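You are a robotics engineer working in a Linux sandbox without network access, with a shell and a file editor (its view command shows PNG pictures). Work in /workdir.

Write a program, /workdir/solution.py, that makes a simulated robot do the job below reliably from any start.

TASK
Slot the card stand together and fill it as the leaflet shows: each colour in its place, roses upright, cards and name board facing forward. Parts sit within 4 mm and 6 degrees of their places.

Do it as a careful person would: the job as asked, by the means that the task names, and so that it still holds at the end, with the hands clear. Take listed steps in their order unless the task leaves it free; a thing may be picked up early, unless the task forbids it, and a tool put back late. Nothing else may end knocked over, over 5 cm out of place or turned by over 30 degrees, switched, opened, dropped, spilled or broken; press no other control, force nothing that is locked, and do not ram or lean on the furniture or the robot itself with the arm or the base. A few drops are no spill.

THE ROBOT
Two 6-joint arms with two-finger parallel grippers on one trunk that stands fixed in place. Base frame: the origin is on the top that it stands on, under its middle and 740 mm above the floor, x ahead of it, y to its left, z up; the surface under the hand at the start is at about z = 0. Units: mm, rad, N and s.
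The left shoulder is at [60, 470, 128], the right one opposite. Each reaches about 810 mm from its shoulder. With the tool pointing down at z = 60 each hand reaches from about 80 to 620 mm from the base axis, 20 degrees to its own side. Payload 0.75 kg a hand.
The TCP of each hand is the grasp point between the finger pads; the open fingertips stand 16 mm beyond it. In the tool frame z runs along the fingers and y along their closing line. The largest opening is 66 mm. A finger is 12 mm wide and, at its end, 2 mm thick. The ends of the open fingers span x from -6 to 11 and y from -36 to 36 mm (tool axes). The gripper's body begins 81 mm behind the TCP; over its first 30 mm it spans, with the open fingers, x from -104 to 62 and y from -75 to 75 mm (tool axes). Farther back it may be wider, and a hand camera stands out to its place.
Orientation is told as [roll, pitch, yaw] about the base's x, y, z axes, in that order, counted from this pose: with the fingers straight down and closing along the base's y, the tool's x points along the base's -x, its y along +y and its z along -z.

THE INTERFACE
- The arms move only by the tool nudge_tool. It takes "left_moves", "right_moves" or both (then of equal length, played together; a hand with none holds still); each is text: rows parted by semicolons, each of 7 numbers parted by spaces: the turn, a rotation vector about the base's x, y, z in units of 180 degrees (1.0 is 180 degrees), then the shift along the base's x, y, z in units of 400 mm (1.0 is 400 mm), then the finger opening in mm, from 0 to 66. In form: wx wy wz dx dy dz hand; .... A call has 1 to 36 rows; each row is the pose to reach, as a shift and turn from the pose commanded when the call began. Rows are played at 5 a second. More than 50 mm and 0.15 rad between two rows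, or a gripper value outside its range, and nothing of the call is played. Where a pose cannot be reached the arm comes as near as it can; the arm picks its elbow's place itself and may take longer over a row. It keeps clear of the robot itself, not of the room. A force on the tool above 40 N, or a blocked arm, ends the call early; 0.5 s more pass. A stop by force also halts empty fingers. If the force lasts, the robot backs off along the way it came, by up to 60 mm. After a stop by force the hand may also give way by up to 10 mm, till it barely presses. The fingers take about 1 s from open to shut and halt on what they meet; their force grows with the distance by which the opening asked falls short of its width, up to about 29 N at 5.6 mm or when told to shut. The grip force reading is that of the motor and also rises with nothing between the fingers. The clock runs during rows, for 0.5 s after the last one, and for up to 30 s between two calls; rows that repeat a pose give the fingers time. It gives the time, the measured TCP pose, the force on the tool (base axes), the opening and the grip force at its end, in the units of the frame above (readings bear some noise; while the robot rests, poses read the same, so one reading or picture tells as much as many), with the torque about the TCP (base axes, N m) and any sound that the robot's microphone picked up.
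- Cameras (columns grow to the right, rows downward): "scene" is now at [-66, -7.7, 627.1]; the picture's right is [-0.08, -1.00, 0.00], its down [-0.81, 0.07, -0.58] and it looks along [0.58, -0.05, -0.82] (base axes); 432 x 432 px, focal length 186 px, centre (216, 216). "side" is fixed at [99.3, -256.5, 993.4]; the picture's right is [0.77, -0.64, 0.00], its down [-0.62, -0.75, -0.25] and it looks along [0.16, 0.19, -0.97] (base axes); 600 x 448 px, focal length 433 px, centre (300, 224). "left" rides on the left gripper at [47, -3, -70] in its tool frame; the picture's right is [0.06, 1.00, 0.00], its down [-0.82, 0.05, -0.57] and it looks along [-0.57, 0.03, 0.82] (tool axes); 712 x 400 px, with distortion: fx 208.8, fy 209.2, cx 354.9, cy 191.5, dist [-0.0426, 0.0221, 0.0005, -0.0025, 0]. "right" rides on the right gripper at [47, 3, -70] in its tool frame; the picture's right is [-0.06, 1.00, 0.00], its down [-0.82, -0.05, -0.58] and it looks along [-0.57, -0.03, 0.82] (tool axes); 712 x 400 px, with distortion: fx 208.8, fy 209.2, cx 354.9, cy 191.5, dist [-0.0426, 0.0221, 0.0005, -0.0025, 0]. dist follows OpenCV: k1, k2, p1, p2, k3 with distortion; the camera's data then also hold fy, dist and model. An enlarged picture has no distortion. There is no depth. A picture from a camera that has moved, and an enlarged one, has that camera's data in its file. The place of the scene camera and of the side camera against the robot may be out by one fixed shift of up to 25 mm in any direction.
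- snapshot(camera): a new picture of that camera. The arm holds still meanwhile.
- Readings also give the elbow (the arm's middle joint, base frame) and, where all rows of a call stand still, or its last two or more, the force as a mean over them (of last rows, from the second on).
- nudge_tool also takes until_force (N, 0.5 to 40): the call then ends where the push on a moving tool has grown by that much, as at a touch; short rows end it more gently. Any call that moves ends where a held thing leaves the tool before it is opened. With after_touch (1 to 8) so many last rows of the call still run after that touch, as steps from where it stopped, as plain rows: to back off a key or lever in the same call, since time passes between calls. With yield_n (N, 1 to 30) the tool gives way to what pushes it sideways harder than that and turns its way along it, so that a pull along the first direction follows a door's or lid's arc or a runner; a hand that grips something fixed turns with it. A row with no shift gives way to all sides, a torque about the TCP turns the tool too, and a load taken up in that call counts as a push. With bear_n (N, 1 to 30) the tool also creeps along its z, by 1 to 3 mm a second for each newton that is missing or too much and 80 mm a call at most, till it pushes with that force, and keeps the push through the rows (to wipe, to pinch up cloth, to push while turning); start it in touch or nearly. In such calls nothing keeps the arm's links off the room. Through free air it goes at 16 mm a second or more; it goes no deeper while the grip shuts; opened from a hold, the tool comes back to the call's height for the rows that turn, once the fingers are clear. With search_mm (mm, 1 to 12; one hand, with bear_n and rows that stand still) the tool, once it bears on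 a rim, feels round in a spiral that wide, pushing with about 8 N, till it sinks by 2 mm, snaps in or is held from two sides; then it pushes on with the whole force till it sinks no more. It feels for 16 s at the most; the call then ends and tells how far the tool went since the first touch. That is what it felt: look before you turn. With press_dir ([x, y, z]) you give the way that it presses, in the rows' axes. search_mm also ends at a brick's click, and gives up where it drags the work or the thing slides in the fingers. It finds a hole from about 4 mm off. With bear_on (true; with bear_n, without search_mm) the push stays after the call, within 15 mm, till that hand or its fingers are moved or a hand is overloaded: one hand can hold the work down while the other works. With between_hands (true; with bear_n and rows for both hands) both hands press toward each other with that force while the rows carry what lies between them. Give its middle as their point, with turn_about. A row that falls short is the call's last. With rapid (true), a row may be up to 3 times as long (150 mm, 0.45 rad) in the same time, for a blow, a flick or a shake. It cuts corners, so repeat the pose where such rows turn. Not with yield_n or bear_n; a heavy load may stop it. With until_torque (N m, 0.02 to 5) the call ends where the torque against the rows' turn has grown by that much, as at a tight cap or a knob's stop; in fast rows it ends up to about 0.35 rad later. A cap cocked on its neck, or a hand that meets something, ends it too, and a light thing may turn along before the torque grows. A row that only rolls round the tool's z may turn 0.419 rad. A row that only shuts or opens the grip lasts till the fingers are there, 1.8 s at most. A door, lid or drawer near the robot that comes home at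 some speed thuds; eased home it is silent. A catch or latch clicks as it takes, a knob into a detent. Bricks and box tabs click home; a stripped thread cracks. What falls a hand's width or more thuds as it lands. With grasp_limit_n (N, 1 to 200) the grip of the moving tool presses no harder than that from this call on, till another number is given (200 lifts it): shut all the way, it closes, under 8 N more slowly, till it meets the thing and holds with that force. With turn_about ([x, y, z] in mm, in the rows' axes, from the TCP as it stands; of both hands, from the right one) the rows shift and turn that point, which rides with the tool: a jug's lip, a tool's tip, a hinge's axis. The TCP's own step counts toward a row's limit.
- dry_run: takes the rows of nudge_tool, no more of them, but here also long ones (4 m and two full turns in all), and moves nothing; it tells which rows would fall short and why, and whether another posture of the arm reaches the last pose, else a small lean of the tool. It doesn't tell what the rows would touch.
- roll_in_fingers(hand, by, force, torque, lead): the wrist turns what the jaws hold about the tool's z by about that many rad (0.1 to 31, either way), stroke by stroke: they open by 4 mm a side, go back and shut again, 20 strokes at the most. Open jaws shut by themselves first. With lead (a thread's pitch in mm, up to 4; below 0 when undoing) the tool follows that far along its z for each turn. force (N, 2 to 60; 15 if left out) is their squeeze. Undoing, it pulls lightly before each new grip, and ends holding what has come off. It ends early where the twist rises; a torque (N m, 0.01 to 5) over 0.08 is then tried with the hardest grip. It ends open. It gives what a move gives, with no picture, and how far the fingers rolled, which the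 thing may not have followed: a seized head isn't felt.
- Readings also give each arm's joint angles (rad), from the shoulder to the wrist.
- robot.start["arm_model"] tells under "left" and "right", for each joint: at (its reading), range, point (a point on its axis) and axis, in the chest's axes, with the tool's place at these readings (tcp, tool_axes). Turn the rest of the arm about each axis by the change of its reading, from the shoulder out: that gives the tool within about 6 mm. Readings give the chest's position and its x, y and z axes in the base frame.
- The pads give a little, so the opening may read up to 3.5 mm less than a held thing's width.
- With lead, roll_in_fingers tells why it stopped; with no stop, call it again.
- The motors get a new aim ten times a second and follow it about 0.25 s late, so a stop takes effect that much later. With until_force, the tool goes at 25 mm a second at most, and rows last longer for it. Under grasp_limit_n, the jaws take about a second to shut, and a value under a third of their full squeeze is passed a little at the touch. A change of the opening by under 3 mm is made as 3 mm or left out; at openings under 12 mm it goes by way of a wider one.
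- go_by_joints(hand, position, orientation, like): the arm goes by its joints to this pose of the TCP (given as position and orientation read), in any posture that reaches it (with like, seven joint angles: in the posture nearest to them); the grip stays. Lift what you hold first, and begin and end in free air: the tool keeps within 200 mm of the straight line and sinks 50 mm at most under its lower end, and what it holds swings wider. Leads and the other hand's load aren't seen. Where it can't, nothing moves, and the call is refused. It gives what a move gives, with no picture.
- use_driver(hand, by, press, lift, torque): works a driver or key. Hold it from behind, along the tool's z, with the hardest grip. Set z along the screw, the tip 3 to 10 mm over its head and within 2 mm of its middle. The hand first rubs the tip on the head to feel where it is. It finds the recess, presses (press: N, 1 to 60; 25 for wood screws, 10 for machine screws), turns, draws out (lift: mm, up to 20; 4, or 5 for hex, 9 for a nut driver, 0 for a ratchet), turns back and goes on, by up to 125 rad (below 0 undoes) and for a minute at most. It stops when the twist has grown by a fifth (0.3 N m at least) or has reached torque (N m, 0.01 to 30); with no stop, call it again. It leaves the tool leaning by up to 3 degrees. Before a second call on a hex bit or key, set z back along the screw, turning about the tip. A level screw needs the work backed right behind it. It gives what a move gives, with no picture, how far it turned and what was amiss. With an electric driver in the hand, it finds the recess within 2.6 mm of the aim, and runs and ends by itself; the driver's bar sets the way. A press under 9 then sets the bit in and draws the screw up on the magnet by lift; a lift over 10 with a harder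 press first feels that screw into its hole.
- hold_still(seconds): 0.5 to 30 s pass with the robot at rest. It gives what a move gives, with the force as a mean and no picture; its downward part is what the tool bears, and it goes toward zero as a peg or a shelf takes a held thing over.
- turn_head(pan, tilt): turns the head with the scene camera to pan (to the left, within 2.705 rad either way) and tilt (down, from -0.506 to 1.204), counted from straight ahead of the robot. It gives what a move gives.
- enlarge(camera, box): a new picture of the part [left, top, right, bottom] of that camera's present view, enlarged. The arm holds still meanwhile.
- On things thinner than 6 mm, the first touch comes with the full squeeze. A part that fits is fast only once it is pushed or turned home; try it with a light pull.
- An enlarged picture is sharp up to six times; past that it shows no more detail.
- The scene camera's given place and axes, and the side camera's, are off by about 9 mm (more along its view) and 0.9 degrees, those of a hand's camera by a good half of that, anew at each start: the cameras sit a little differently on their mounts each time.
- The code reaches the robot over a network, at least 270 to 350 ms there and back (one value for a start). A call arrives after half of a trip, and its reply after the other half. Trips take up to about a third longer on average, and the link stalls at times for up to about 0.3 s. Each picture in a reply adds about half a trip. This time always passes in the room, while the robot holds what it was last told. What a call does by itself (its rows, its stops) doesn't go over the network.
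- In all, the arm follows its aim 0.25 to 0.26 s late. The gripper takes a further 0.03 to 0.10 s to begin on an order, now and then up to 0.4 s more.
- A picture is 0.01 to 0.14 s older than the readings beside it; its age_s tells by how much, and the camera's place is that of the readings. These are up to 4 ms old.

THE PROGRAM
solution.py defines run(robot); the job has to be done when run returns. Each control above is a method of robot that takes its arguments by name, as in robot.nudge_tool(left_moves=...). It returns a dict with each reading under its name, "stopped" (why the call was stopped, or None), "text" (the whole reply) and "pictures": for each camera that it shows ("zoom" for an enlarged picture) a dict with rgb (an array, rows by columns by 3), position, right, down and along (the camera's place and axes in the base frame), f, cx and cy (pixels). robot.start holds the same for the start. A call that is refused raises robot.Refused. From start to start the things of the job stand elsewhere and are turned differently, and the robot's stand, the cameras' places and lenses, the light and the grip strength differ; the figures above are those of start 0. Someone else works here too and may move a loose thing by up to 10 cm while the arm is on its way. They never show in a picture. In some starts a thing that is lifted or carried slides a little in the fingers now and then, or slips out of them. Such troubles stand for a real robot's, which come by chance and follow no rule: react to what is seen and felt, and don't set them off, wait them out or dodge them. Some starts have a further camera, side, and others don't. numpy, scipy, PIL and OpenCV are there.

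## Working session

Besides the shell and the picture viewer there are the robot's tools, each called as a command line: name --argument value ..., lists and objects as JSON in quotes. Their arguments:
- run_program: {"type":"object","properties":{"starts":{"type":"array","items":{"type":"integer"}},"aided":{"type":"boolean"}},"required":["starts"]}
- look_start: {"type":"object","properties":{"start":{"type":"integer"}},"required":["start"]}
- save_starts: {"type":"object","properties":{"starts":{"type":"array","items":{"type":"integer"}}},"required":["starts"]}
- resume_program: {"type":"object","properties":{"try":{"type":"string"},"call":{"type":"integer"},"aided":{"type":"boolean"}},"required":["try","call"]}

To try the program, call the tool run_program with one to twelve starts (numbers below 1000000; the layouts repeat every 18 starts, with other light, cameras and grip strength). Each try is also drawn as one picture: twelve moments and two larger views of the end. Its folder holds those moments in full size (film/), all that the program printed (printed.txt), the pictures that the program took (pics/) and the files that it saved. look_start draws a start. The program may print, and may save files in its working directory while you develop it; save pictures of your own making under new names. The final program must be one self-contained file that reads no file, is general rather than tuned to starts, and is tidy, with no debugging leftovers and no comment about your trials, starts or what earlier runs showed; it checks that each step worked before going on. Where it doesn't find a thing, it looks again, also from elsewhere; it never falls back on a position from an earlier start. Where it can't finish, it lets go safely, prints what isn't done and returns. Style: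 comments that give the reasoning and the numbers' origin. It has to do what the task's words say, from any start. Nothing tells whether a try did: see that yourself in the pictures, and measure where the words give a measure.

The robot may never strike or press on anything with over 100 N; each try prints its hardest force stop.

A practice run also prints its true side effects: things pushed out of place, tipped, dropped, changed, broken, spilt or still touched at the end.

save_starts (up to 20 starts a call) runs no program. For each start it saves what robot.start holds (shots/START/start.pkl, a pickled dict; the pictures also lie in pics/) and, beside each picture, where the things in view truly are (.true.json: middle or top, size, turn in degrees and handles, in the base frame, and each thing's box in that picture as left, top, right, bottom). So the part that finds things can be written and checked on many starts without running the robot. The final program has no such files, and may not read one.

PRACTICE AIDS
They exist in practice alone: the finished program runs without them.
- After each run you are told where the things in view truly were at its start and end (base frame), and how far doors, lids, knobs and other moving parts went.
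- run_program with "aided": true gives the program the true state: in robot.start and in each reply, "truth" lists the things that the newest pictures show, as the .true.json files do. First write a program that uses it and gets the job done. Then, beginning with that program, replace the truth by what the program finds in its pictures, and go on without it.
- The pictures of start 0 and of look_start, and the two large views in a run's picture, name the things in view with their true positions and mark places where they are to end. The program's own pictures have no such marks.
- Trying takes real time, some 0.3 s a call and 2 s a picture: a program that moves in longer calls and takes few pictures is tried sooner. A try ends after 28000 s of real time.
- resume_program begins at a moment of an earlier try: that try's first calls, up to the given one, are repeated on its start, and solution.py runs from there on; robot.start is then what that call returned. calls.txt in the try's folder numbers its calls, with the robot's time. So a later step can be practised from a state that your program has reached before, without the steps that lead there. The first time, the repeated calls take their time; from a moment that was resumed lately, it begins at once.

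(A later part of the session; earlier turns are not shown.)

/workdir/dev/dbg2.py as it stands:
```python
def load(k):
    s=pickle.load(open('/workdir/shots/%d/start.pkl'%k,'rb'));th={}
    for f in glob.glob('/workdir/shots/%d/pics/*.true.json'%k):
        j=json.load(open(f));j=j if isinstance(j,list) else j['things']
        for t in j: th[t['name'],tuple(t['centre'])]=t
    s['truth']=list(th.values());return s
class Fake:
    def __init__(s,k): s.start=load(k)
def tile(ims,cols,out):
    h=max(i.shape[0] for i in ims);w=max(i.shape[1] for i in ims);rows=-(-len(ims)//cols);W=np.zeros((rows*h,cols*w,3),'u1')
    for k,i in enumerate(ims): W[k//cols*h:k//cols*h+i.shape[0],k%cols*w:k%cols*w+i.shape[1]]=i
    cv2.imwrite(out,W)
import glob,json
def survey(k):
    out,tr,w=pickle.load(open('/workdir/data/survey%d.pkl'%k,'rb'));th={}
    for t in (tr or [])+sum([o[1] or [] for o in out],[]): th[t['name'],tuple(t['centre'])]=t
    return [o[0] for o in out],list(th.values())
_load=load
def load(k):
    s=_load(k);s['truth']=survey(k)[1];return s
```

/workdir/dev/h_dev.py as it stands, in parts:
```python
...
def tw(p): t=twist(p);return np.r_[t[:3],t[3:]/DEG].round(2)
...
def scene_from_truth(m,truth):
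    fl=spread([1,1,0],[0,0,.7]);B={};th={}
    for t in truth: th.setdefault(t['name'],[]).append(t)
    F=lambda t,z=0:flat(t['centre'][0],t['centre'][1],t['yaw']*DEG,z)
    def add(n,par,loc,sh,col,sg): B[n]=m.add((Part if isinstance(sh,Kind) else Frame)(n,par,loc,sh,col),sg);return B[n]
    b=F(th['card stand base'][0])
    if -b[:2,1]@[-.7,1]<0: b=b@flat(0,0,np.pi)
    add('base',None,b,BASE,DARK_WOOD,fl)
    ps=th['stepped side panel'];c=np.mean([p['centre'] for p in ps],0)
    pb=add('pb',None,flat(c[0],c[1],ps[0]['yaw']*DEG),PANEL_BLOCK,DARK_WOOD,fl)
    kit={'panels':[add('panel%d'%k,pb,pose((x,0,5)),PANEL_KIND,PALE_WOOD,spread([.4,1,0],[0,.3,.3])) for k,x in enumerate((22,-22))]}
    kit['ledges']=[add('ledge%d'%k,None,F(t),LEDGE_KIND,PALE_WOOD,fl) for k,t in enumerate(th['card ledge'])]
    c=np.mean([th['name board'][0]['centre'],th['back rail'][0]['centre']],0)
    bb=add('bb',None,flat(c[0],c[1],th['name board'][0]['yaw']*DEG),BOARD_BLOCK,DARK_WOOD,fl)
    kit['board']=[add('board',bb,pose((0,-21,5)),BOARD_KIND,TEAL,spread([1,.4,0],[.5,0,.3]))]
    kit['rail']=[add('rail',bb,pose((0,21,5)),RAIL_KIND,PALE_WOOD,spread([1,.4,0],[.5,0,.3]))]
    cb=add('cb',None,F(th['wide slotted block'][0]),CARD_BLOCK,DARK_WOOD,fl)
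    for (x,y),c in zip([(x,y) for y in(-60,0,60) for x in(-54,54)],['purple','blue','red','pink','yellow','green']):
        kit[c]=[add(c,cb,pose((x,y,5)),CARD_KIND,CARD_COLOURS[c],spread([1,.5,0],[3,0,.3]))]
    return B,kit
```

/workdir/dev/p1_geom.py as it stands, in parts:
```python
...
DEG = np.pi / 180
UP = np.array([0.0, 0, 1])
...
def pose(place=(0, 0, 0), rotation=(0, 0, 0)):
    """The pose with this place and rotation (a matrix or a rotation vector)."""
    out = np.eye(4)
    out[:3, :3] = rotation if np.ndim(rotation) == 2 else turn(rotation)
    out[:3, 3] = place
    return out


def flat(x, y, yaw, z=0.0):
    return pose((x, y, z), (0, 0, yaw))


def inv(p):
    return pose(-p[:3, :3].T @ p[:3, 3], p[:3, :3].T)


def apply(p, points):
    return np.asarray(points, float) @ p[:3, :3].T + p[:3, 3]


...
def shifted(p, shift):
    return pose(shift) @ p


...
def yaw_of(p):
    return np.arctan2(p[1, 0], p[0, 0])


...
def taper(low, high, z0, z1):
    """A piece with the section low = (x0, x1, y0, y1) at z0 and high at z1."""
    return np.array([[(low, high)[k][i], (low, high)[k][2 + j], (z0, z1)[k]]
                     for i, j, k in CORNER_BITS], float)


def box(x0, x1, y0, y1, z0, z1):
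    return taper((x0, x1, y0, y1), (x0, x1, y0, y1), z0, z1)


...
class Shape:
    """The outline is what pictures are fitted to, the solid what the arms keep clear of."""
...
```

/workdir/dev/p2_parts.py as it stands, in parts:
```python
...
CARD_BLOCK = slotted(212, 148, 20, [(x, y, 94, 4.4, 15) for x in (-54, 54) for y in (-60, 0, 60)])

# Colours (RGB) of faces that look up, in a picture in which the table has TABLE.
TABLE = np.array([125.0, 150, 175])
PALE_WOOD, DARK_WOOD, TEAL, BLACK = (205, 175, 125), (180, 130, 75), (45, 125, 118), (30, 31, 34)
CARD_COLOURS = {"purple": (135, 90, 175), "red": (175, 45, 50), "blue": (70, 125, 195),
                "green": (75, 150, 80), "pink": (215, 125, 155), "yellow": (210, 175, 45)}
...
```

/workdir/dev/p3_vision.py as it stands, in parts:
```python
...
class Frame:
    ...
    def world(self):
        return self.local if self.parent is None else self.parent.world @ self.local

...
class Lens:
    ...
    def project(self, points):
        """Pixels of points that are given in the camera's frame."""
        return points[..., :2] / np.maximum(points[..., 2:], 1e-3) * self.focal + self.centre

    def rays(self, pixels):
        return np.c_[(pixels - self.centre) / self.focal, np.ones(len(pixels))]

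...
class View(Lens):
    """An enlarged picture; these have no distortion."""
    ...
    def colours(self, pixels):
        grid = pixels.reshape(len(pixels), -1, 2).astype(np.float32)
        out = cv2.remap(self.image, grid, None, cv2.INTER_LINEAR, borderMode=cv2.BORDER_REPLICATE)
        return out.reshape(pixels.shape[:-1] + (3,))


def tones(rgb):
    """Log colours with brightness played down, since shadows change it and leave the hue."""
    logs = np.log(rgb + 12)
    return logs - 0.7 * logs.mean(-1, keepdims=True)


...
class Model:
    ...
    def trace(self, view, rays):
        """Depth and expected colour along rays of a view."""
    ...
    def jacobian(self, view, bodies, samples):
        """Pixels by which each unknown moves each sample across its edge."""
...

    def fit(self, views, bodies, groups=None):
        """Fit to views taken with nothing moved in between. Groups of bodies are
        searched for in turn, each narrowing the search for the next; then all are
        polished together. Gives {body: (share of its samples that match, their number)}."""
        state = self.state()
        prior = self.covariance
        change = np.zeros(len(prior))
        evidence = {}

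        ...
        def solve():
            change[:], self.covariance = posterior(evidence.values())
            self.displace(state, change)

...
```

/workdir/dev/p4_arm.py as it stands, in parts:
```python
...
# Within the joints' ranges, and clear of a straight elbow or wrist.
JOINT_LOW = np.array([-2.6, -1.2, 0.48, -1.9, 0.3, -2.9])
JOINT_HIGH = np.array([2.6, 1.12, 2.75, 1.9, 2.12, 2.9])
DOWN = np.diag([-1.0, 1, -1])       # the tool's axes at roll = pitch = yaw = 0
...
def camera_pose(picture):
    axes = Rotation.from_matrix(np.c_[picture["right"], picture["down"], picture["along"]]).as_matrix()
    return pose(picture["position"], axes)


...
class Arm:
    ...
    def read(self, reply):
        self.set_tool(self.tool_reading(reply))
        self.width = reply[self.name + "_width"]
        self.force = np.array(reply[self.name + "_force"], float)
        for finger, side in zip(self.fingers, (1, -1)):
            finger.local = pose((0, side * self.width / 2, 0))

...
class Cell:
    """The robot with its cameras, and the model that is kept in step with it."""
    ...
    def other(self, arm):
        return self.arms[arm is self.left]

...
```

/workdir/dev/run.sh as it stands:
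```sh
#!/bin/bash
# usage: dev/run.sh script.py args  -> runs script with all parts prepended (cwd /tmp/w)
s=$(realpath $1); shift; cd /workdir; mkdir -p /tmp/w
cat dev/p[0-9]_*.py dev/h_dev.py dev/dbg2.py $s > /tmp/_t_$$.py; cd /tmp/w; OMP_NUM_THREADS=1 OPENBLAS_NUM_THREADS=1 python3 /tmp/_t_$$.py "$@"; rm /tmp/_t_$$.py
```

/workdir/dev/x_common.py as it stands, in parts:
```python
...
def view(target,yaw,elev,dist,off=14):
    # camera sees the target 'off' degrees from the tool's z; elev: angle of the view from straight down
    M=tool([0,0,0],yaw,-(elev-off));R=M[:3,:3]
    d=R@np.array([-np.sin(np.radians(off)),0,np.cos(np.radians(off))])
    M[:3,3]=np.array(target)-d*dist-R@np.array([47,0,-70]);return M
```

View /workdir/pics/a.png

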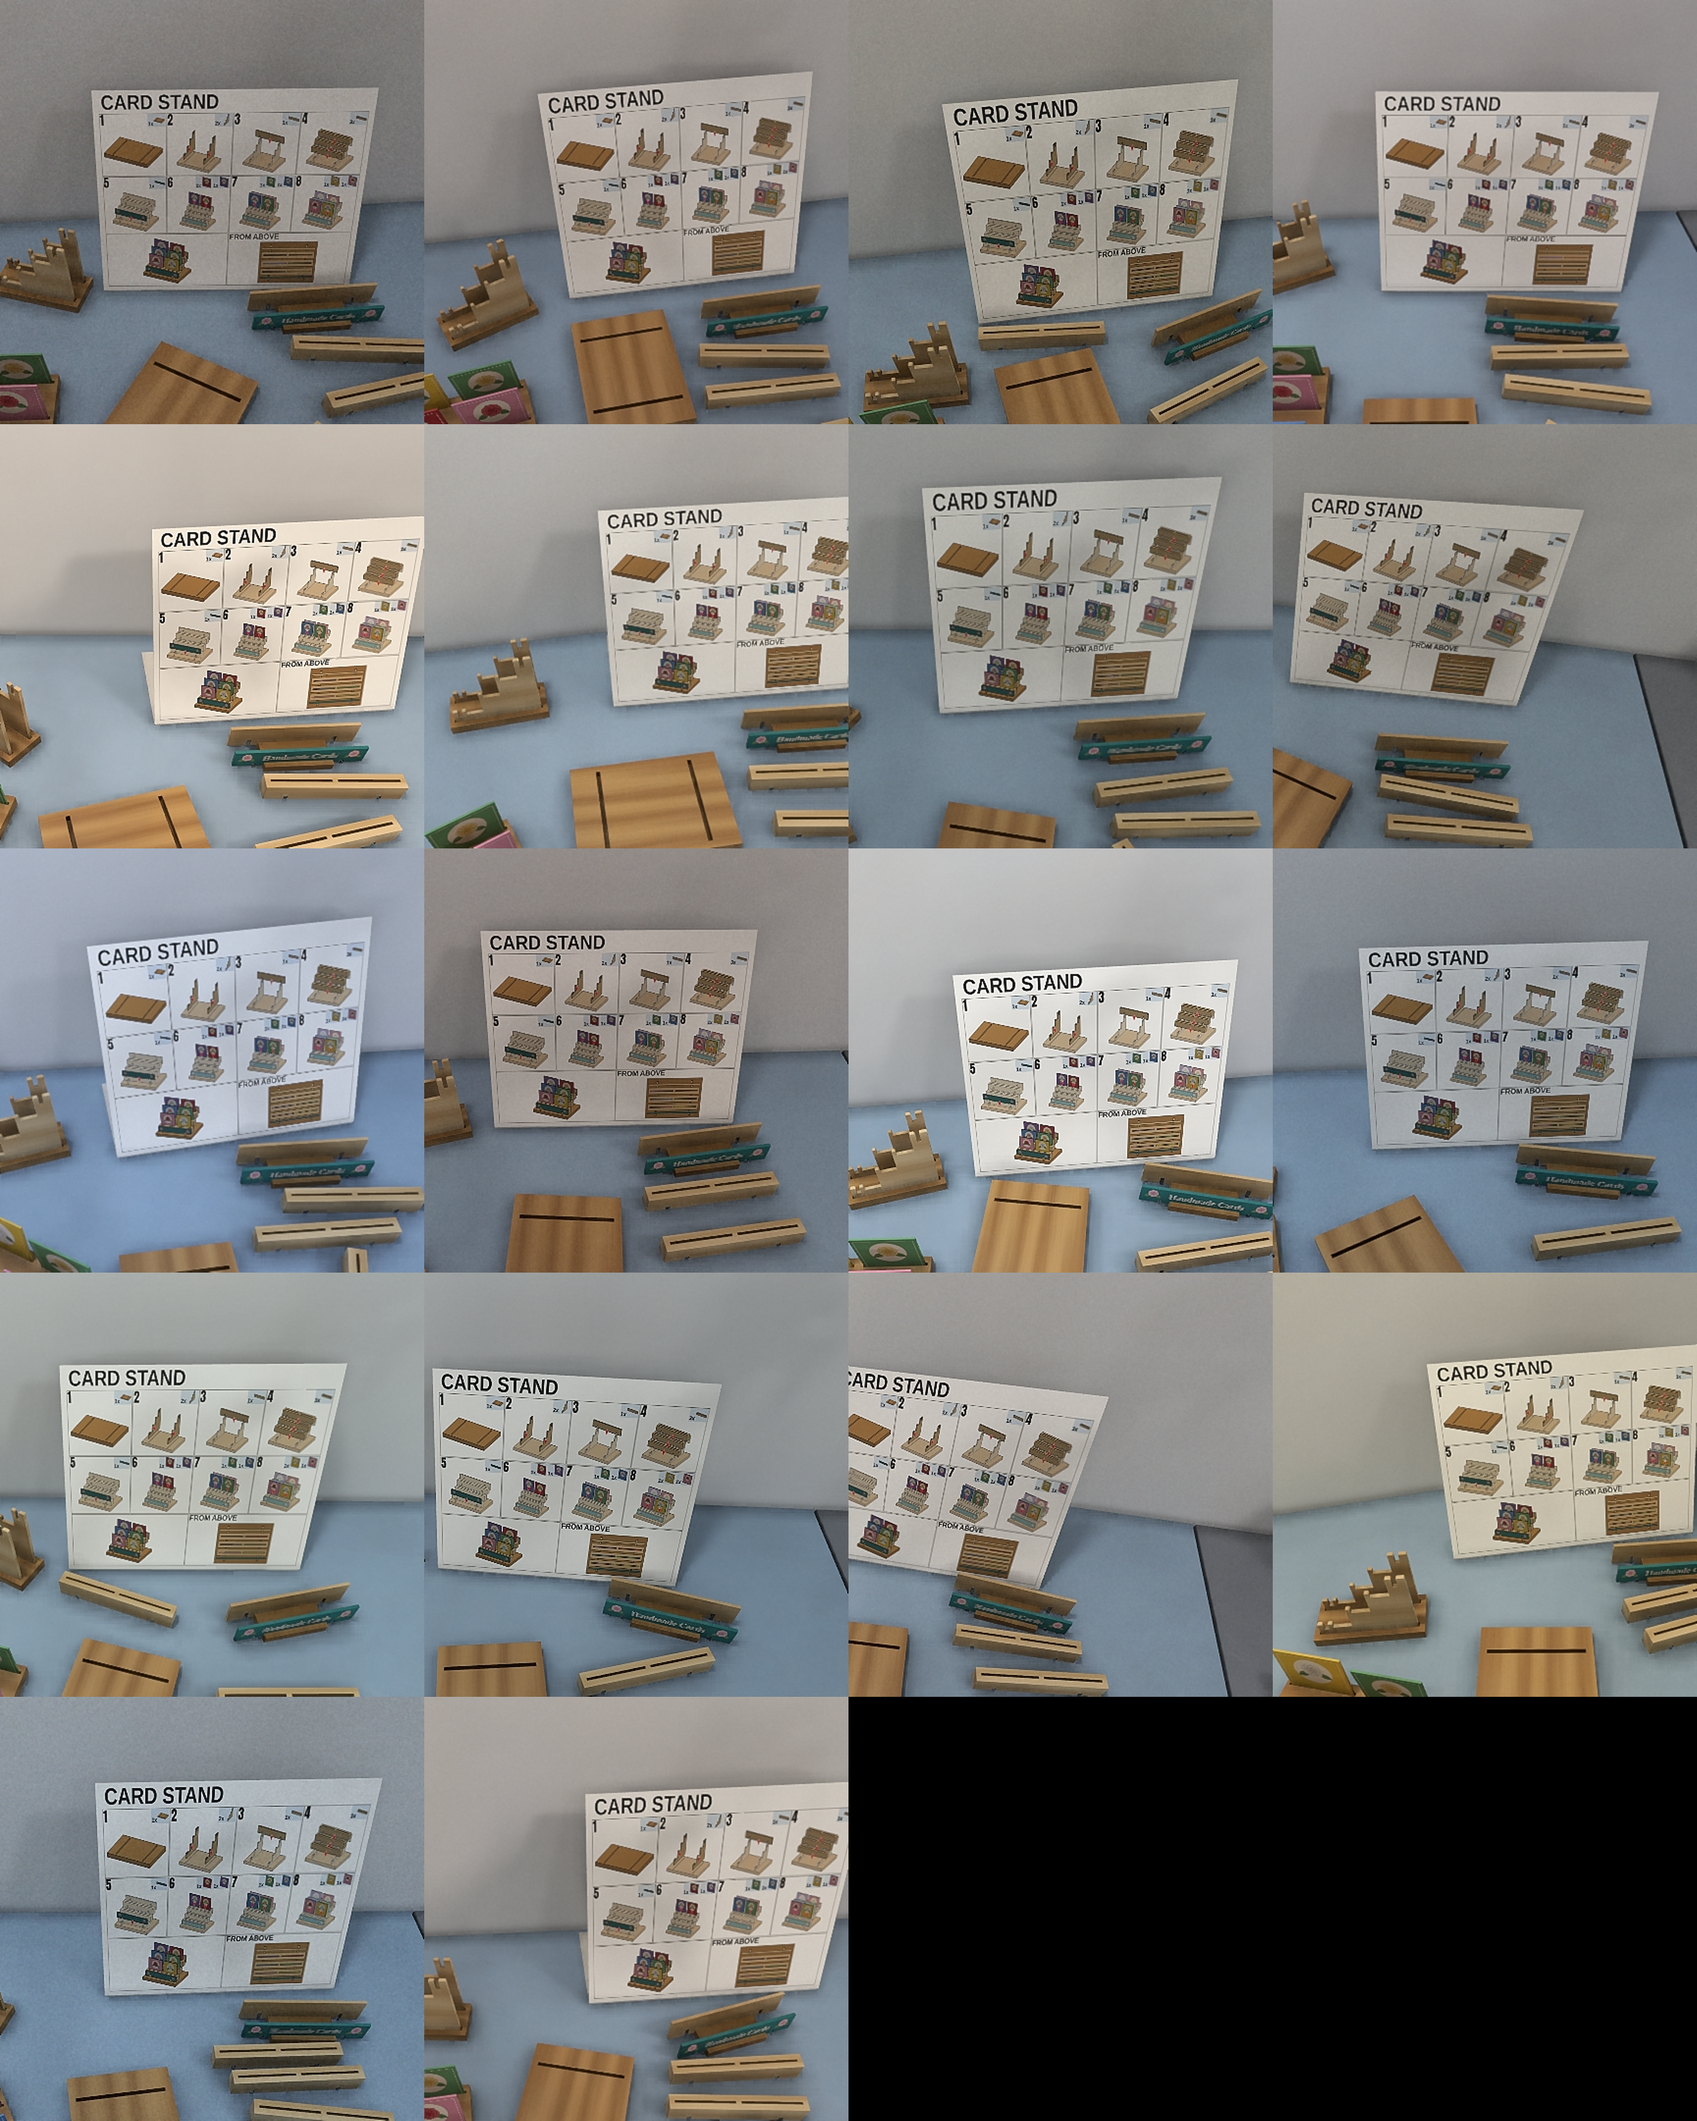

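```bash
cd /workdir && grep -h -o '{[^{}]*leaflet[^{}]*}' -r shots/*/pics/*.true.json | sort -u | head -5; python3 - <<'E'
import json,glob
for f in sorted(glob.glob('/workdir/shots/*/pics/*.true.json')):
    for t in json.load(open(f))['things']:
        if 'leaflet' in t['name']: print(f[15:30],t)
p='/workdir/dev/h_dev.py';s=open(p).read()
s=s.replace("""    cb=add('cb',None,F(th['wide slotted block'][0]),CARD_BLOCK,DARK_WOOD,fl)
""","""    cs=th['greeting card'];yw=cs[0]['yaw']*DEG;c=np.mean([p['centre'] for p in cs],0)
    cb=add('cb',None,flat(c[0],c[1],yw)@pose((0,-.8,0)),CARD_BLOCK,DARK_WOOD,fl)
""")
open(p,'w').write(s)
E
dev/run.sh dev/t7.py $(seq 0 17) | sed 's/ r[0-9][0-9]//g' | cut -c1-520
```

```text
{"name": "card stand leaflet", "centre": [576.0, -60.0, 133.0], "size": [420.0, 193.0, 265.0], "yaw": -92.0, "tilt": 0, "foot_top_z": [0.0, 265.0], "box": [-165, 113, 266, 343]}
{"name": "card stand leaflet", "centre": [576.0, -60.0, 133.0], "size": [420.0, 193.0, 265.0], "yaw": -92.0, "tilt": 0, "foot_top_z": [0.0, 265.0], "box": [183, 94, 301, 183]}
{"name": "card stand leaflet", "centre": [576.0, -60.0, 133.0], "size": [420.0, 193.0, 265.0], "yaw": -92.0, "tilt": 0, "foot_top_z": [0.0, 265.0], "box": [191, 188, 576, 430]}
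{"name": "card stand leaflet", "centre": [576.0, -60.0, 133.0], "size": [420.0, 193.0, 265.0], "yaw": -92.0, "tilt": 0, "foot_top_z": [0.0, 265.0], "box": [216, 0, 410, 89]}
{"name": "card stand leaflet", "centre": [581.0, -190.0, 133.0], "size": [420.0, 193.0, 265.0], "yaw": -91.0, "tilt": 0, "foot_top_z": [0.0, 265.0], "box": [-213, 189, 309, 475]}
10/pics/000_lef {'name': 'card stand leaflet', 'centre': [581.0, -190.0, 133.0], 'size': [420.0, 193.0, 265.0], 'yaw': -91.0, 'tilt': 0, 'foot_top_z': [0.0, 265.0], 'box': [-213, 189, 309, 475]}
10/pics/000_rig {'name': 'card stand leaflet', 'centre': [581.0, -190.0, 133.0], 'size': [420.0, 193.0, 265.0], 'yaw': -91.0, 'tilt': 0, 'foot_top_z': [0.0, 265.0], 'box': [180, 178, 530, 427]}
10/pics/000_sce {'name': 'card stand leaflet', 'centre': [581.0, -190.0, 133.0], 'size': [420.0, 193.0, 265.0], 'yaw': -91.0, 'tilt': 0, 'foot_top_z': [0.0, 265.0], 'box': [182, 100, 297, 188]}
10/pics/000_sid {'name': 'card stand leaflet', 'centre': [581.0, -190.0, 133.0], 'size': [420.0, 193.0, 265.0], 'yaw': -91.0, 'tilt': 0, 'foot_top_z': [0.0, 265.0], 'box': [324, 25, 549, 247]}
12/pics/000_lef {'name': 'card stand leaflet', 'centre': [598.0, -122.0, 133.0], 'size': [420.0, 193.0, 265.0], 'yaw': -89.0, 'tilt': 0, 'foot_top_z': [0.0, 265.0], 'box': [-16, 173, 323, 428]}
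12/pics/000_rig {'name': 'card stand leaflet', 'centre': [598.0, -122.0, 133.0], 'size': [420.0, 193.0, 265.0], 'yaw': -89.0, 'tilt': 0, 'foot_top_z': [0.0, 265.0], 'box': [162, 191, 515, 429]}
12/pics/000_sce {'name': 'card stand leaflet', 'centre': [598.0, -122.0, 133.0], 'size': [420.0, 193.0, 265.0], 'yaw': -89.0, 'tilt': 0, 'foot_top_z': [0.0, 265.0], 'box': [197, 78, 316, 163]}
12/pics/000_sid {'name': 'card stand leaflet', 'centre': [598.0, -122.0, 133.0], 'size': [420.0, 193.0, 265.0], 'yaw': -89.0, 'tilt': 0, 'foot_top_z': [0.0, 265.0], 'box': [270, 6, 455, 152]}
13/pics/000_lef {'name': 'card stand leaflet', 'centre': [576.0, -60.0, 133.0], 'size': [420.0, 193.0, 265.0], 'yaw': -92.0, 'tilt': 0, 'foot_top_z': [0.0, 265.0], 'box': [-165, 113, 266, 343]}
13/pics/000_rig {'name': 'card stand leaflet', 'centre': [576.0, -60.0, 133.0], 'size': [420.0, 193.0, 265.0], 'yaw': -92.0, 'tilt': 0, 'foot_top_z': [0.0, 265.0], 'box': [191, 188, 576, 430]}
13/pics/000_sce {'name': 'card stand leaflet', 'centre': [576.0, -60.0, 133.0], 'size': [420.0, 193.0, 265.0], 'yaw': -92.0, 'tilt': 0, 'foot_top_z': [0.0, 265.0], 'box': [183, 94, 301, 183]}
13/pics/000_sid {'name': 'card stand leaflet', 'centre': [576.0, -60.0, 133.0], 'size': [420.0, 193.0, 265.0], 'yaw': -92.0, 'tilt': 0, 'foot_top_z': [0.0, 265.0], 'box': [216, 0, 410, 89]}
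0 3.0s left l 1.3 20/62/-30 | right panel BLOCKED | back r 0.0 0/26/0 | front r 0.0 0/21/0 | middle r 0.0 0/21/0 | back r 1.2 0/21/0 | name r 1.4 0/24/0 | purple l 0.6 17/77/30 | red l 0.1 0/77/10 | blue l 0.9 17/77/20 | green l 0.1 0/77/0 | pink l 0.5 17/77/10 | yellow l 0.0 0/77/0
1 3.1s left l 1.5 20/62/-40 | right l 0.8 20/61/-20 | back r 0.0 0/26/0 | front r 0.0 0/21/0 | middle r 0.0 0/21/0 | back r 1.2 0/21/0 | name r 1.4 0/24/0 | purple r 1.3 34/77/40 | red r 2.9 34/81/50 | blue r 0.9 17/77/20 | green r 1.3 34/77/40 | pink r 1.7 34/77/20 | yellow l 1.0 34/77/20
2 3.8s left l 1.1 20/62/-30 | right l 0.8 20/61/-20 | back r 0.0 0/26/0 | front r 0.0 0/21/0 | middle r 0.0 0/21/0 | back r 1.9 0/21/0 | name r 1.4 0/24/0 | purple r 1.3 34/77/40 | red r 1.9 34/77/40 | blue r 0.9 17/77/20 | green r 0.9 34/77/30 | pink r 1.0 17/77/20 | yellow l 1.7 17/77/20
3 3.3s left l 0.8 20/61/-20 | right l 1.1 20/61/-30 | back r 0.0 0/26/0 | front r 0.0 0/21/0 | middle r 0.0 0/21/0 | back r 1.7 0/21/0 | name r 1.4 0/24/0 | purple l 1.8 -34/77/40 | red l 5.7 17/77/20>-34/81/-30@[350   0  65] | blue l 0.6 17/77/10 | green l 0.1 0/77/0 | pink l 0.0 0/77/0 | yellow l 0.0 0/77/0
4 3.2s left l 0.6 20/61/-10 | right l 4.1 52/85/-50 | back r 0.1 0/25/10 | front r 0.0 0/21/0 | middle r 0.0 0/21/0 | back r 1.2 0/21/0 | name r 1.4 0/24/0 | purple l 0.0 0/77/0 | red l 0.2 0/77/-20 ROUTE no free way | blue l 0.0 0/77/0 | green l 0.5 -17/77/-10 | pink l 0.1 0/77/0 | yellow l 0.5 -34/77/0
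5 4.9s left l 1.1 20/62/-30 | right l 5.8 -4/40/-40>20/61/20@[ 280 -110   51] | back r 0.0 0/26/0 | front r 0.0 0/21/0 | middle r 0.0 0/21/0 | back r 1.2 0/21/0 | name r 1.4 0/24/0 | purple l 0.7 0/77/-30 | red r 1.9 34/77/40 | blue r 0.5 17/77/10 | green l 3.6 -17/77/-40 ROUTE no free way | pink l 0.5 -34/77/-10 | yellow l 4.3 -17/77/-20>34/77/30@[ 140 -110   65]
6 4.7s left l 0.6 20/61/-10 | right l 0.5 20/62/0 | back r 0.0 0/26/0 | front r 0.0 0/21/0 | middle r 0.0 0/21/0 | back r 1.2 0/21/0 | name r 1.4 0/24/0 | purple l 4.6 34/77/20>-34/77/-20@[420   0  65] | red l 4.2 34/77/20>-17/77/-30@[350 110  65] | blue l 1.0 0/77/20 | green l 0.2 0/77/0 | pink l 0.1 17/77/0 | yellow l 0.0 0/77/0
7 3.2s left l 0.6 20/61/-10 | right l 0.5 20/62/0 | back r 0.8 0/26/0 | front l 4.1 -45/21/-20 | middle l 1.2 0/21/30 | back r 8.3 20/21/40>-45/21/0@[420 110  95] | name r 9.3 20/23/30>-70/24/0@[ 284 -112   94] | purple l 0.0 0/77/0 | red l 0.0 0/77/0 | blue l 0.0 0/77/0 | green l 0.0 0/77/0 | pink l 0.0 0/77/0 | yellow l 0.0 0/77/0
8 4.0s left l 0.8 20/61/-20 | right l 0.6 20/62/-10 | back r 0.0 0/26/0 | front r 0.0 0/21/0 | middle r 0.0 0/21/0 | back r 1.2 0/21/0 | name r 1.4 0/24/0 | purple r 2.9 34/81/50 | red l 5.9 17/77/20>-34/81/-30@[350 110  65] | blue r 1.6 0/77/30 | green r 0.5 34/77/10 | pink l 0.0 0/77/0 | yellow l 0.0 0/77/0
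9 2.8s left l 0.8 20/61/-20 | right l 0.8 20/61/-20 | back r 0.0 0/26/0 | front r 0.0 0/21/0 | middle r 0.0 0/21/0 | back r 1.2 0/21/0 | name r 1.4 0/24/0 | purple l 1.6 34/77/40 | red l 1.8 -17/77/30 | blue l 1.4 17/77/20 | green l 0.5 34/77/10 | pink l 0.4 34/77/0 | yellow l 0.0 0/77/0
10 2.5s left l 1.5 20/62/-40 | right l 0.6 20/61/-10 | back r 0.0 0/26/0 | front r 0.0 0/21/0 | middle r 0.0 0/21/0 | back r 1.2 0/21/0 | name r 1.4 0/24/0 | purple r 2.7 17/81/50 | red l 1.0 0/77/40 | blue r 0.9 17/77/20 | green l 0.7 34/77/20 | pink l 1.5 17/77/20 | yellow l 0.3 34/77/0
11 4.1s left l 0.8 20/61/-20 | right l 0.5 20/62/0 | back r 0.0 0/26/0 | front r 0.0 0/21/0 | middle r 0.1 0/21/-10 | back r 1.2 0/21/0 | name r 1.4 0/24/0 | purple l 4.6 -17/77/-10>34/77/40@[420 110  65] | red l 2.9 34/77/-40 ROUTE no free way | blue l 0.0 0/77/0 | green l 0.2 -17/77/0 | pink l 0.0 0/77/0 | yellow l 0.0 0/77/0 ROUTE no free way
12 3.0s left l 0.6 20/61/-10 | right l 0.5 20/62/0 | back r 0.0 0/26/0 | front r 0.0 0/21/0 | middle r 0.0 0/21/0 | back r 2.6 20/21/0 | name r 1.4 0/24/0 | purple l 0.3 0/77/20 | red l 0.1 0/77/10 | blue l 0.3 34/77/0 | green l 0.0 0/77/0 | pink l 0.0 0/77/0 | yellow l 0.0 0/77/0
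13 3.3s left l 0.8 20/61/-20 | right l 0.5 20/62/0 | back r 0.0 0/26/0 | front r 0.1 0/20/-10 | middle r 0.0 0/21/0 | back r 1.8 20/21/0 | name r 5.8 70/24/0 | purple l 0.3 0/77/10 | red l 0.1 0/77/10 | blue l 0.0 0/77/0 | green l 0.0 0/77/0 | pink l 0.0 0/77/0 | yellow l 0.0 0/77/0
14 3.2s left l 0.6 20/61/-10 | right l 0.5 20/62/0 | back r 0.1 0/26/10 | front l 2.6 0/21/-20 | middle r 1.7 0/21/30 | back ledge BLOCKED | name r 7.4 20/24/40>-45/24/0@[420 110  94] | purple l 0.2 0/77/0 | red l 0.0 0/77/0 | blue l 0.1 0/77/0 | green l 0.0 0/77/0 | pink l 0.0 0/77/0 | yellow l 0.0 0/77/0
15 3.8s left l 1.5 20/62/-40 | right l 0.6 20/61/-10 | back r 0.0 0/26/0 | front r 0.1 0/21/0 | middle r 0.1 0/20/-10 | back r 2.0 0/21/0 | name r 1.4 0/24/0 | purple r 1.3 34/77/40 | red l 5.2 17/77/20>-34/81/-30@[420   0  65] | blue r 0.9 17/77/20 | green r 0.5 34/77/10 | pink r 0.9 17/77/20 | yellow l 0.5 34/77/10
16 5.1s left l 0.8 20/61/-20 | right l 0.5 20/62/0 | back r 0.0 0/26/0 | front r 0.0 0/21/0 | middle r 0.3 0/21/0 | back r 1.3 0/21/0 | name r 1.4 0/24/0 | purple card BLOCKED | red l 5.9 34/77/20>-34/77/-20@[420   0  65] | blue l 0.8 17/77/10 | green l 0.2 0/77/0 | pink l 0.0 0/77/0 | yellow l 0.0 0/77/0
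17 3.5s left l 0.8 20/61/-20 | right l 0.5 20/62/0 | back r 0.0 0/26/0 | front r 0.0 0/21/0 | middle r 0.0 0/21/0 | back r 1.5 0/21/0 | name r 1.4 0/24/0 | purple l 1.0 34/77/30 | red l 0.3 0/77/20 | blue l 1.1 0/77/20 | green l 0.1 17/77/0 | pink l 0.5 17/77/10 | yellow l 0.0 0/77/0
```

```bash
cd /workdir && python3 - <<'E'
p='/workdir/dev/p3_vision.py';s=open(p).read()
s=s.replace('''    def fit(self, views, bodies, groups=None):''','''    def foreseen(self, lens, bodies, noise):
        """The covariance that would be left if the bodies' edges were seen where they are
        expected, give or take so many pixels."""
        samples = self.samples(lens, bodies, spacing=14, most=6)
        if not len(samples):
            return self.covariance
        plain = np.minimum(1, np.linalg.norm(samples.contrast, axis=1) / 0.4)
        rows = self.jacobian(lens, bodies, samples) * (plain * np.sqrt(samples.weight) / noise)[:, None]
        return np.linalg.solve(np.eye(len(rows.T)) + self.covariance @ rows.T @ rows, self.covariance)

    def fit(self, views, bodies, groups=None):''')
open(p,'w').write(s)
p='/workdir/dev/p2_parts.py';s=open(p).read()
s=s.replace('''# Colours (RGB)''','''# The leaflet, on the middle of its lower edge; it leans back on a foot.
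LEAFLET = Shape([taper((-210, 210, 0, 2), (-210, 210, LEAN, LEAN+2), 0, 265)])
LEAFLET.solid = np.array([taper((-210, 210, 0, 193), (-210, 210, LEAN, 193), 0, 265)])

# Colours (RGB)''').replace('LEAN+2','98').replace('LEAN','96')
s=s.replace('''CARD_COLOURS =''','''PAPER = (290, 290, 290)
CARD_COLOURS =''')
open(p,'w').write(s)
p='/workdir/dev/p4_arm.py';s=open(p).read()
s=s.replace('''JOINT_LOW = np.array([-2.6, -1.2, 0.48, -1.9, 0.3, -2.9])
JOINT_HIGH = np.array([2.6, 1.12, 2.75, 1.9, 2.12, 2.9])''','''JOINT_LOW = np.array([-2.6, -1.5, 0.33, -1.9, 0.25, -3.0])
JOINT_HIGH = np.array([2.6, 1.17, 2.85, 1.9, 2.15, 3.0])''')
open(p,'w').write(s)
E
cat > dev/p6_find.py <<'E'


# ----------------------------------------------------------------------------
# Finding things: a coarse search of the table by colour, then the fit to edges
# ----------------------------------------------------------------------------

GRID = 4.0                              # mm between the places that are tried
YAWS = np.arange(0, 360, 4) * DEG       # 4 degrees leave the end of a ledge 4 mm off at most
WORKPLACE = box(-60, 660, -560, 480, 0, 0)      # what either hand can reach


def balanced(view, pixels):
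    """The picture as it would be if the table, which most of these pixels show, had its usual colour."""
    seen = view.colours(pixels[view.inside(pixels)][:, None])[:, 0]
    bluish = seen[seen[:, 2] > 1.1 * seen[:, 0]]
    return view.image * TABLE / np.median(bluish if len(bluish) > 20 else seen, axis=0)


def likeness(image, colours):
    """0 to 1: how well each pixel suits the nearest of some colours, in light or shade."""
    shades = tones(image)
    misses = [((shades - tones(np.array(colour) * shade)) ** 2).sum(-1) for colour in colours for shade in (0.5, 0.85)]
    return np.exp(-np.min(misses, axis=0) / (2 * 0.2 ** 2)).astype(np.float32)


def probes(body, root):
    """Points inside a body, and points just beside its foot and its top, in the root's frame
    but with their true heights. From any side, one of each such pair is seen past the body."""
    shape, local = body.shape, flat(0, 0, -yaw_of(root.world)) @ shifted(body.world, -root.world[:3, 3] * [1, 1, 0])
    random = np.random.default_rng(0)
    pieces = random.choice(shape.pieces, 24, p=(sizes := np.ptp(shape.pieces, axis=1).prod(1)) / sizes.sum())
    inside = apply(local, np.einsum("nk,nkd->nd", random.dirichlet([0.3] * 8, 24), pieces))
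    corners = apply(local, shape.corners)
    low, high = corners.min(0) - (7, 7, 0), corners.max(0) + (7, 7, 0)
    beside = []
    for axis, end in itertools.product((0, 1), (low, high)):
        for share in (0.1, 0.37, 0.63, 0.9) if high[1 - axis] - low[1 - axis] > 60 else (0.35, 0.65):
            beside.append(np.where(np.arange(2) == axis, end[:2], (low + share * (high - low))[:2]))
    return inside, [((*point, low[2]), (*point, high[2])) for point in beside]


def likely_poses(view, root, palettes, region, count):
    """The places and turns on the table at which a group of bodies best suits a picture's
    colours. palettes gives the colours that each of the bodies may have."""
    pad = 60
    xs, ys = (np.arange(low - pad * GRID, high + pad * GRID, GRID) for low, high in
              zip(region.min(0)[:2], region.max(0)[:2]))
    table = np.stack([*np.meshgrid(xs, ys, indexing="ij"), np.zeros((len(xs), len(ys)))], -1)
    to_camera = inv(view.camera.world)
    image = balanced(view, view.project(apply(to_camera, table[pad:-pad:4, pad:-pad:4].reshape(-1, 3))))
    likenesses = {palette: likeness(image, palette) for palette in set(palettes.values())}

    @functools.cache
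    def level(palette, height):
        pixels = view.project(apply(to_camera, table + UP * height)).astype(np.float32)
        return cv2.remap(likenesses[palette], pixels, None, cv2.INTER_LINEAR, borderValue=0.3)

    def under(palette, point):
        i, j = np.round(point[:2] / GRID).astype(int) + pad
        return level(palette, round(point[2] / 8) * 8)[i:len(xs) - 2 * pad + i, j:len(ys) - 2 * pad + j]

    patterns = [(palette, *probes(body, root)) for body, palette in palettes.items()]
    peaks = []
    for yaw in YAWS:
        score, turned = 0, flat(0, 0, yaw)
        for palette, inside, beside in patterns:
            score = score + sum(under(palette, point) for point in apply(turned, inside)) / len(inside)
            score -= 0.6 * sum(np.minimum(under(palette, foot), under(palette, top))
                               for foot, top in apply(turned, beside)) / len(beside)
        tops = np.argwhere(score >= cv2.dilate(score, np.ones((7, 7))))
        peaks += sorted(((score[i, j], xs[i + pad], ys[j + pad], yaw) for i, j in tops), reverse=True)[:count]
    found = []
    for score, x, y, yaw in sorted(peaks, reverse=True):
        if all(np.hypot(x - other[0], y - other[1]) > 20 or np.cos(yaw - other[2]) < 0.95 for other in found):
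            found.append((x, y, yaw, score / len(patterns)))
            if len(found) == count:
                break
    return found
E
cat > dev/t10.py <<'E'
for k in map(int,sys.argv[1:]):
    r=Fake(k);c=Cell(r);B,kit=scene_from_truth(c.model,r.start['truth']);P,T=survey(k);v=View(P[0],c.scene)
    lf=c.model.add(Frame('leaf',None,flat(0,0,0),LEAFLET,PAPER));B['leaf']=lf
    WOOD=(PALE_WOOD,DARK_WOOD);cards=tuple(CARD_COLOURS.values());out=[];t0=time.process_time()
    for nm,pal,sym in(('base',{B['base']:WOOD},180),('pb',{B[n]:WOOD for n in('pb','panel0','panel1')},360),('bb',{B['board']:(TEAL,),B['rail']:WOOD},360),
        ('cb',{B['cb']:WOOD,**{B[n]:cards for n in CARD_COLOURS}},180),('ledge0',{B['ledge0']:WOOD},180),('leaf',{lf:(PAPER,)},360)):
        f=likely_poses(v,B[nm],pal,WORKPLACE,20)
        if nm=='leaf': out.append('leaf '+' '.join('(%d %d %d %.2f)'%(x,y,np.degrees(a),s) for x,y,a,s in f[:3]));continue
        for n in([nm] if nm!='ledge0' else['ledge0','ledge1','ledge2']):
            w=B[n].world;e=[(np.hypot(x-w[0,3],y-w[1,3]),abs((np.degrees(a-yaw_of(w))+sym/2)%sym-sym/2)) for x,y,a,s in f]
            i=next((i for i,(d,a) in enumerate(e) if d<50 and a<10),None)
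            out.append('%s %s'%(n[:2],'NONE' if i is None else '#%d %d/%d %.2f'%(i,*e[i],f[i][3])))
    print(k,'%.1fs'%(time.process_time()-t0),' | '.join(out))
E
dev/run.sh dev/t10.py $(seq 0 8) > /tmp/o1 & dev/run.sh dev/t10.py $(seq 9 17) > /tmp/o2; wait; cat /tmp/o1 /tmp/o2
```

```text
0 2.4s ba #0 18/1 0.81 | pb #0 13/4 0.75 | bb #0 18/1 0.46 | cb #0 10/1 0.33 | le #0 25/1 0.83 | le #5 25/1 0.74 | le #2 3/1 0.77 | leaf (652 320 88 0.68) (652 -88 76 0.66) (568 324 268 0.66)
1 2.0s ba #0 9/2 0.82 | pb #0 6/1 0.74 | bb #0 17/3 0.48 | cb #0 16/1 0.34 | le #1 15/2 0.81 | le #6 10/1 0.76 | le #2 12/0 0.81 | leaf (588 416 80 0.69) (588 452 59 0.68) (636 -520 92 0.68)
2 2.0s ba #1 8/1 0.77 | pb #3 6/1 0.78 | bb #0 11/1 0.49 | cb #1 19/0 0.35 | le #1 7/1 0.80 | le #4 11/2 0.76 | le #3 16/1 0.76 | leaf (464 400 59 0.68) (612 -512 92 0.67) (632 364 104 0.66)
3 2.0s ba #0 9/0 0.86 | pb #1 11/1 0.70 | bb #0 3/1 0.43 | cb #0 13/1 0.31 | le #0 9/0 0.80 | le #1 1/0 0.76 | le #7 22/9 0.72 | leaf (628 -8 56 0.65) (616 -28 59 0.64) (640 -56 59 0.64)
4 2.5s ba #0 19/1 0.85 | pb #1 24/5 0.74 | bb #0 22/2 0.50 | cb #0 19/0 0.34 | le #5 23/0 0.73 | le #15 26/4 0.70 | le #1 25/1 0.76 | leaf (612 -156 56 0.66) (628 -140 52 0.64) (592 -168 44 0.64)
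5 2.4s ba #0 7/1 0.85 | pb #0 13/1 0.73 | bb #0 7/3 0.49 | cb #0 10/0 0.35 | le #1 2/0 0.80 | le #10 7/0 0.72 | le #4 9/2 0.75 | leaf (600 308 284 0.63) (656 380 108 0.63) (656 332 104 0.62)
6 2.4s ba #16 35/1 0.68 | pb #4 22/8 0.69 | bb #0 17/1 0.48 | cb #7 36/8 0.35 | le #15 13/3 0.70 | le #12 23/1 0.70 | le #5 15/2 0.75 | leaf (568 472 12 0.63) (552 424 0 0.63) (636 452 284 0.63)
7 2.6s ba #0 20/0 0.82 | pb #0 29/2 0.72 | bb #0 24/2 0.48 | cb #0 32/2 0.30 | le #8 20/2 0.73 | le #19 44/6 0.68 | le #0 18/1 0.78 | leaf (628 -428 280 0.65) (552 476 0 0.65) (656 -448 284 0.65)
8 2.7s ba #2 19/0 0.78 | pb #0 7/3 0.71 | bb #0 24/2 0.52 | cb #0 10/2 0.30 | le #7 30/2 0.73 | le #9 27/2 0.72 | le #5 30/2 0.73 | leaf (648 424 108 0.66) (652 428 88 0.65) (616 -48 56 0.65)
9 2.6s ba #0 22/0 0.76 | pb #2 29/6 0.70 | bb #0 25/5 0.45 | cb #0 19/3 0.34 | le #1 15/2 0.77 | le #4 15/0 0.75 | le #3 18/3 0.75 | leaf (-60 -552 324 0.65) (584 36 32 0.64) (-60 -200 96 0.64)
10 2.5s ba #0 14/2 0.88 | pb #0 24/2 0.72 | bb #0 24/0 0.50 | cb #0 15/3 0.33 | le #0 21/0 0.80 | le #19 13/2 0.67 | le #2 25/2 0.79 | leaf (656 472 88 0.65) (512 440 68 0.65) (588 376 104 0.65)
11 2.4s ba #0 26/1 0.85 | pb #1 34/3 0.73 | bb #0 27/1 0.47 | cb #1 15/2 0.35 | le #0 21/1 0.79 | le #0 48/6 0.79 | le #1 24/0 0.77 | leaf (532 452 76 0.66) (500 464 59 0.66) (524 448 16 0.64)
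12 2.4s ba #0 21/0 0.88 | pb #1 16/3 0.73 | bb #0 20/4 0.48 | cb #0 18/4 0.32 | le #7 14/2 0.72 | le #4 16/0 0.74 | le #1 24/1 0.77 | leaf (496 432 59 0.68) (624 468 112 0.68) (524 468 284 0.66)
13 2.4s ba #0 22/1 0.86 | pb #2 26/1 0.71 | bb #0 40/0 0.53 | cb #0 31/0 0.32 | le #4 19/1 0.78 | le #1 18/0 0.78 | le #2 18/1 0.78 | leaf (652 264 76 0.67) (620 456 88 0.66) (608 52 84 0.66)
14 2.5s ba #0 14/0 0.90 | pb #1 30/0 0.75 | bb #0 32/4 0.50 | cb #0 13/0 0.31 | le #7 20/0 0.72 | le #3 14/2 0.75 | le #0 18/0 0.81 | leaf (616 -556 340 0.67) (644 -296 116 0.65) (496 444 296 0.65)
15 2.6s ba #0 16/2 0.85 | pb #0 13/3 0.77 | bb #1 12/1 0.38 | cb #0 11/3 0.30 | le #2 24/0 0.74 | le NONE | le NONE | leaf (508 316 48 0.64) (608 436 292 0.61) (648 -176 72 0.61)
16 2.7s ba #0 13/0 0.84 | pb #1 25/9 0.74 | bb #0 22/1 0.58 | cb #0 13/2 0.38 | le #4 13/1 0.74 | le #15 16/0 0.69 | le #10 18/5 0.71 | leaf (540 464 56 0.64) (608 -544 284 0.64) (584 464 88 0.64)
17 2.7s ba #0 11/2 0.82 | pb #1 11/1 0.73 | bb #0 21/1 0.43 | cb #0 9/0 0.31 | le #5 17/1 0.73 | le #3 16/3 0.74 | le #1 17/2 0.78 | leaf (588 -152 59 0.66) (492 396 16 0.66) (584 -128 59 0.66)
```

```bash
cd /workdir && cat > dev/t11.py <<'E'
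import collections
D=collections.defaultdict(list);ims=[]
for k in range(18):
    r=Fake(k);c=Cell(r);m=c.model;B,kit=scene_from_truth(m,r.start['truth']);P,T=survey(k);vs=[View(p,c.scene) for p in P[1:7]]
    q=m.fit(vs,list(B.values()));v0=View(P[0],c.scene)
    g=np.mgrid[-60:660:16,-560:480:16,0:1].reshape(3,-1).T
    gain=(balanced(v0,v0.project(apply(inv(c.scene.world),g)))/np.maximum(v0.image,1e-3))[216,216]
    E=collections.defaultdict(list)
    for v in vs:
        px=np.mgrid[4:428:3,4:428:3].reshape(2,-1).T.astype(float);d,col=m.trace(v,v.rays(px));col2=m.trace(v,v.rays(px+2))[1];col3=m.trace(v,v.rays(px-2))[1]
        ok=(abs(col-col2).max(1)<1)&(abs(col-col3).max(1)<1)&np.isfinite(d);seen=v.colours(px[:,None])[:,0]*gain
        for nm,cc in dict(pale=PALE_WOOD,dark=DARK_WOOD,teal=TEAL,**CARD_COLOURS).items():
            cc=np.array(cc,float);s=col@cc/(cc@cc);is_=ok&(np.linalg.norm(col-s[:,None]*cc,axis=1)<.5)
            E[nm+'_top']+=list(seen[is_&(s>.9)]);E[nm+'_side']+=list(seen[is_&(s>.5)&(s<.7)])
    p=P[7];v=View(p,c.scene);E['wall']=list(v.image[10:40,150:250].reshape(-1,3)*gain);E['paper']=list(v.image[130:220,190:290].reshape(-1,3)*gain)
    for n,x in E.items():
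        if len(x)>15: D[n].append(np.median(x,0))
    print(k,gain,tw(inv(camera_pose(P[0]))@c.scene.world),'worst',min((round(a,2),b.name) for b,(a,n) in q.items() if n>20))
    if k in(4,6,9,15): ims.append(np.clip(v0.image*gain,0,255).astype('u1')[...,::-1])
for n,x in D.items():
    x=np.array(x);l=np.log(x+12);f=np.c_[l[:,0]-l[:,2],l[:,1]-(l[:,0]+l[:,2])/2,l.mean(1)]
    print('%-12s'%n,len(x),np.median(x,0).round(),'a,b,l',f.mean(0),'sd',f.std(0))
l=np.log(TABLE+12);print('table',l[0]-l[2],l[1]-(l[0]+l[2])/2,l.mean())
tile(ims,4,'/workdir/pics/a.png')
E
dev/run.sh dev/t11.py
```

```text
0 [1.21 1.3  1.37] [-6.62  0.3  18.07  0.1  -0.62 -0.11] worst (np.float64(0.79), 'green')
1 [1.14 1.23 1.29] [  6.95 -10.11  -1.43  -0.2   -0.13  -0.29] worst (np.float64(0.77), 'panel1')
2 [1.17 1.24 1.33] [-5.21 -9.32 21.69  0.16  0.31  0.25] worst (np.float64(0.84), 'pb')
3 [1.01 1.1  1.16] [ 9.68  2.55 10.03  0.32 -0.17 -0.3 ] worst (np.float64(0.85), 'board')
4 [0.79 0.88 0.98] [-11.62   7.67   5.9    0.43  -0.68   0.05] worst (np.float64(0.79), 'panel1')
5 [0.9  0.97 1.04] [ 8.32 -6.27  4.55 -0.74 -0.08  0.34] worst (np.float64(0.72), 'yellow')
6 [1.16 1.21 1.28] [11.61 -5.12 42.04 -0.72  0.36 -0.2 ] worst (np.float64(0.74), 'blue')
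7 [1.16 1.23 1.33] [15.48 16.47  8.68 -0.16 -1.05  0.03] worst (np.float64(0.8), 'green')
8 [1.08 1.07 1.02] [-15.7   -0.43  31.15   0.28   0.08   0.8 ] worst (np.float64(0.66), 'green')
9 [1.23 1.34 1.42] [ 6.69  3.62  9.96 -0.36  0.92 -0.1 ] worst (np.float64(0.74), 'yellow')
10 [0.87 0.92 0.96] [ 8.23 -0.4   2.03  1.23 -0.28 -0.19] worst (np.float64(0.71), 'yellow')
11 [1.16 1.17 1.17] [ 9.67 20.43  5.32  0.03  0.1   0.33] worst (np.float64(0.81), 'yellow')
12 [1.   1.01 1.07] [12.39  8.31 -9.25 -0.61 -0.99 -0.13] worst (np.float64(0.69), 'yellow')
13 [1.14 1.16 1.21] [18.85 15.2   3.59  0.4   0.1  -0.15] worst (np.float64(0.74), 'green')
14 [1.05 1.11 1.17] [  4.31 -12.23  -3.75   0.25  -0.09   0.23] worst (np.float64(0.7), 'green')
15 [0.88 0.97 1.11] [-16.37  -2.85  14.39  -0.01   0.01  -0.21] worst (np.float64(0.68), 'yellow')
16 [1.14 1.12 1.12] [ 7.98  2.04 11.58 -0.12  0.59 -0.12] worst (np.float64(0.86), 'panel1')
17 [1.05 1.14 1.21] [-1.45 11.51  4.72  0.33  0.51  1.09] worst (np.float64(0.73), 'yellow')
pale_top     18 [179. 160. 125.] a,b,l [0.33 0.07 5.1 ] sd [0.02 0.   0.03]
pale_side    18 [97. 89. 72.] a,b,l [0.29 0.05 4.58] sd [0.04 0.01 0.08]
dark_top     18 [147. 116.  80.] a,b,l [0.54 0.06 4.81] sd [0.03 0.01 0.02]
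dark_side    18 [79. 69. 54.] a,b,l [0.33 0.05 4.38] sd [0.07 0.01 0.06]
teal_side    18 [42. 75. 76.] a,b,l [-0.41  0.19  4.32] sd [0.09 0.04 0.11]
purple_side  17 [ 79.  70. 111.] a,b,l [-0.29 -0.26  4.59] sd [0.04 0.04 0.11]
red_side     18 [96. 39. 40.] a,b,l [ 0.74 -0.4   4.18] sd [0.09 0.06 0.09]
blue_side    18 [ 64.  88. 123.] a,b,l [-0.58 -0.02  4.64] sd [0.08 0.01 0.1 ]
green_side   18 [57. 77. 52.] a,b,l [0.07 0.27 4.32] sd [0.03 0.02 0.09]
pink_side    18 [113.  78.  90.] a,b,l [ 0.21 -0.22  4.66] sd [0.02 0.02 0.08]
yellow_side  18 [117. 101.  44.] a,b,l [0.81 0.29 4.54] sd [0.07 0.02 0.07]
wall         18 [164. 170. 175.] a,b,l [-0.07  0.    5.2 ] sd [0.01 0.   0.04]
paper        18 [181. 188. 191.] a,b,l [-0.05  0.01  5.28] sd [0.02 0.   0.05]
purple_top   4 [109.  92. 142.] a,b,l [-0.25 -0.27  4.84] sd [0.02 0.01 0.11]
blue_top     4 [102. 133. 179.] a,b,l [-0.53 -0.01  4.98] sd [0.03 0.01 0.03]
pink_top     4 [194. 145. 162.] a,b,l [ 0.17 -0.19  5.17] sd [0.01 0.   0.02]
red_top      2 [152.  72.  76.] a,b,l [ 0.62 -0.35  4.67] sd [0.03 0.03 0.02]
teal_top     2 [ 53. 108. 113.] a,b,l [-0.65  0.28  4.6 ] sd [0. 0. 0.]
green_top    2 [109. 151. 126.] a,b,l [-0.14  0.23  4.94] sd [0. 0. 0.]
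yellow_top   1 [193. 179. 108.] a,b,l [0.54 0.2  5.12] sd [0. 0. 0.]
table -0.31112769102646176 0.012051563891027683 5.079561959305032
```

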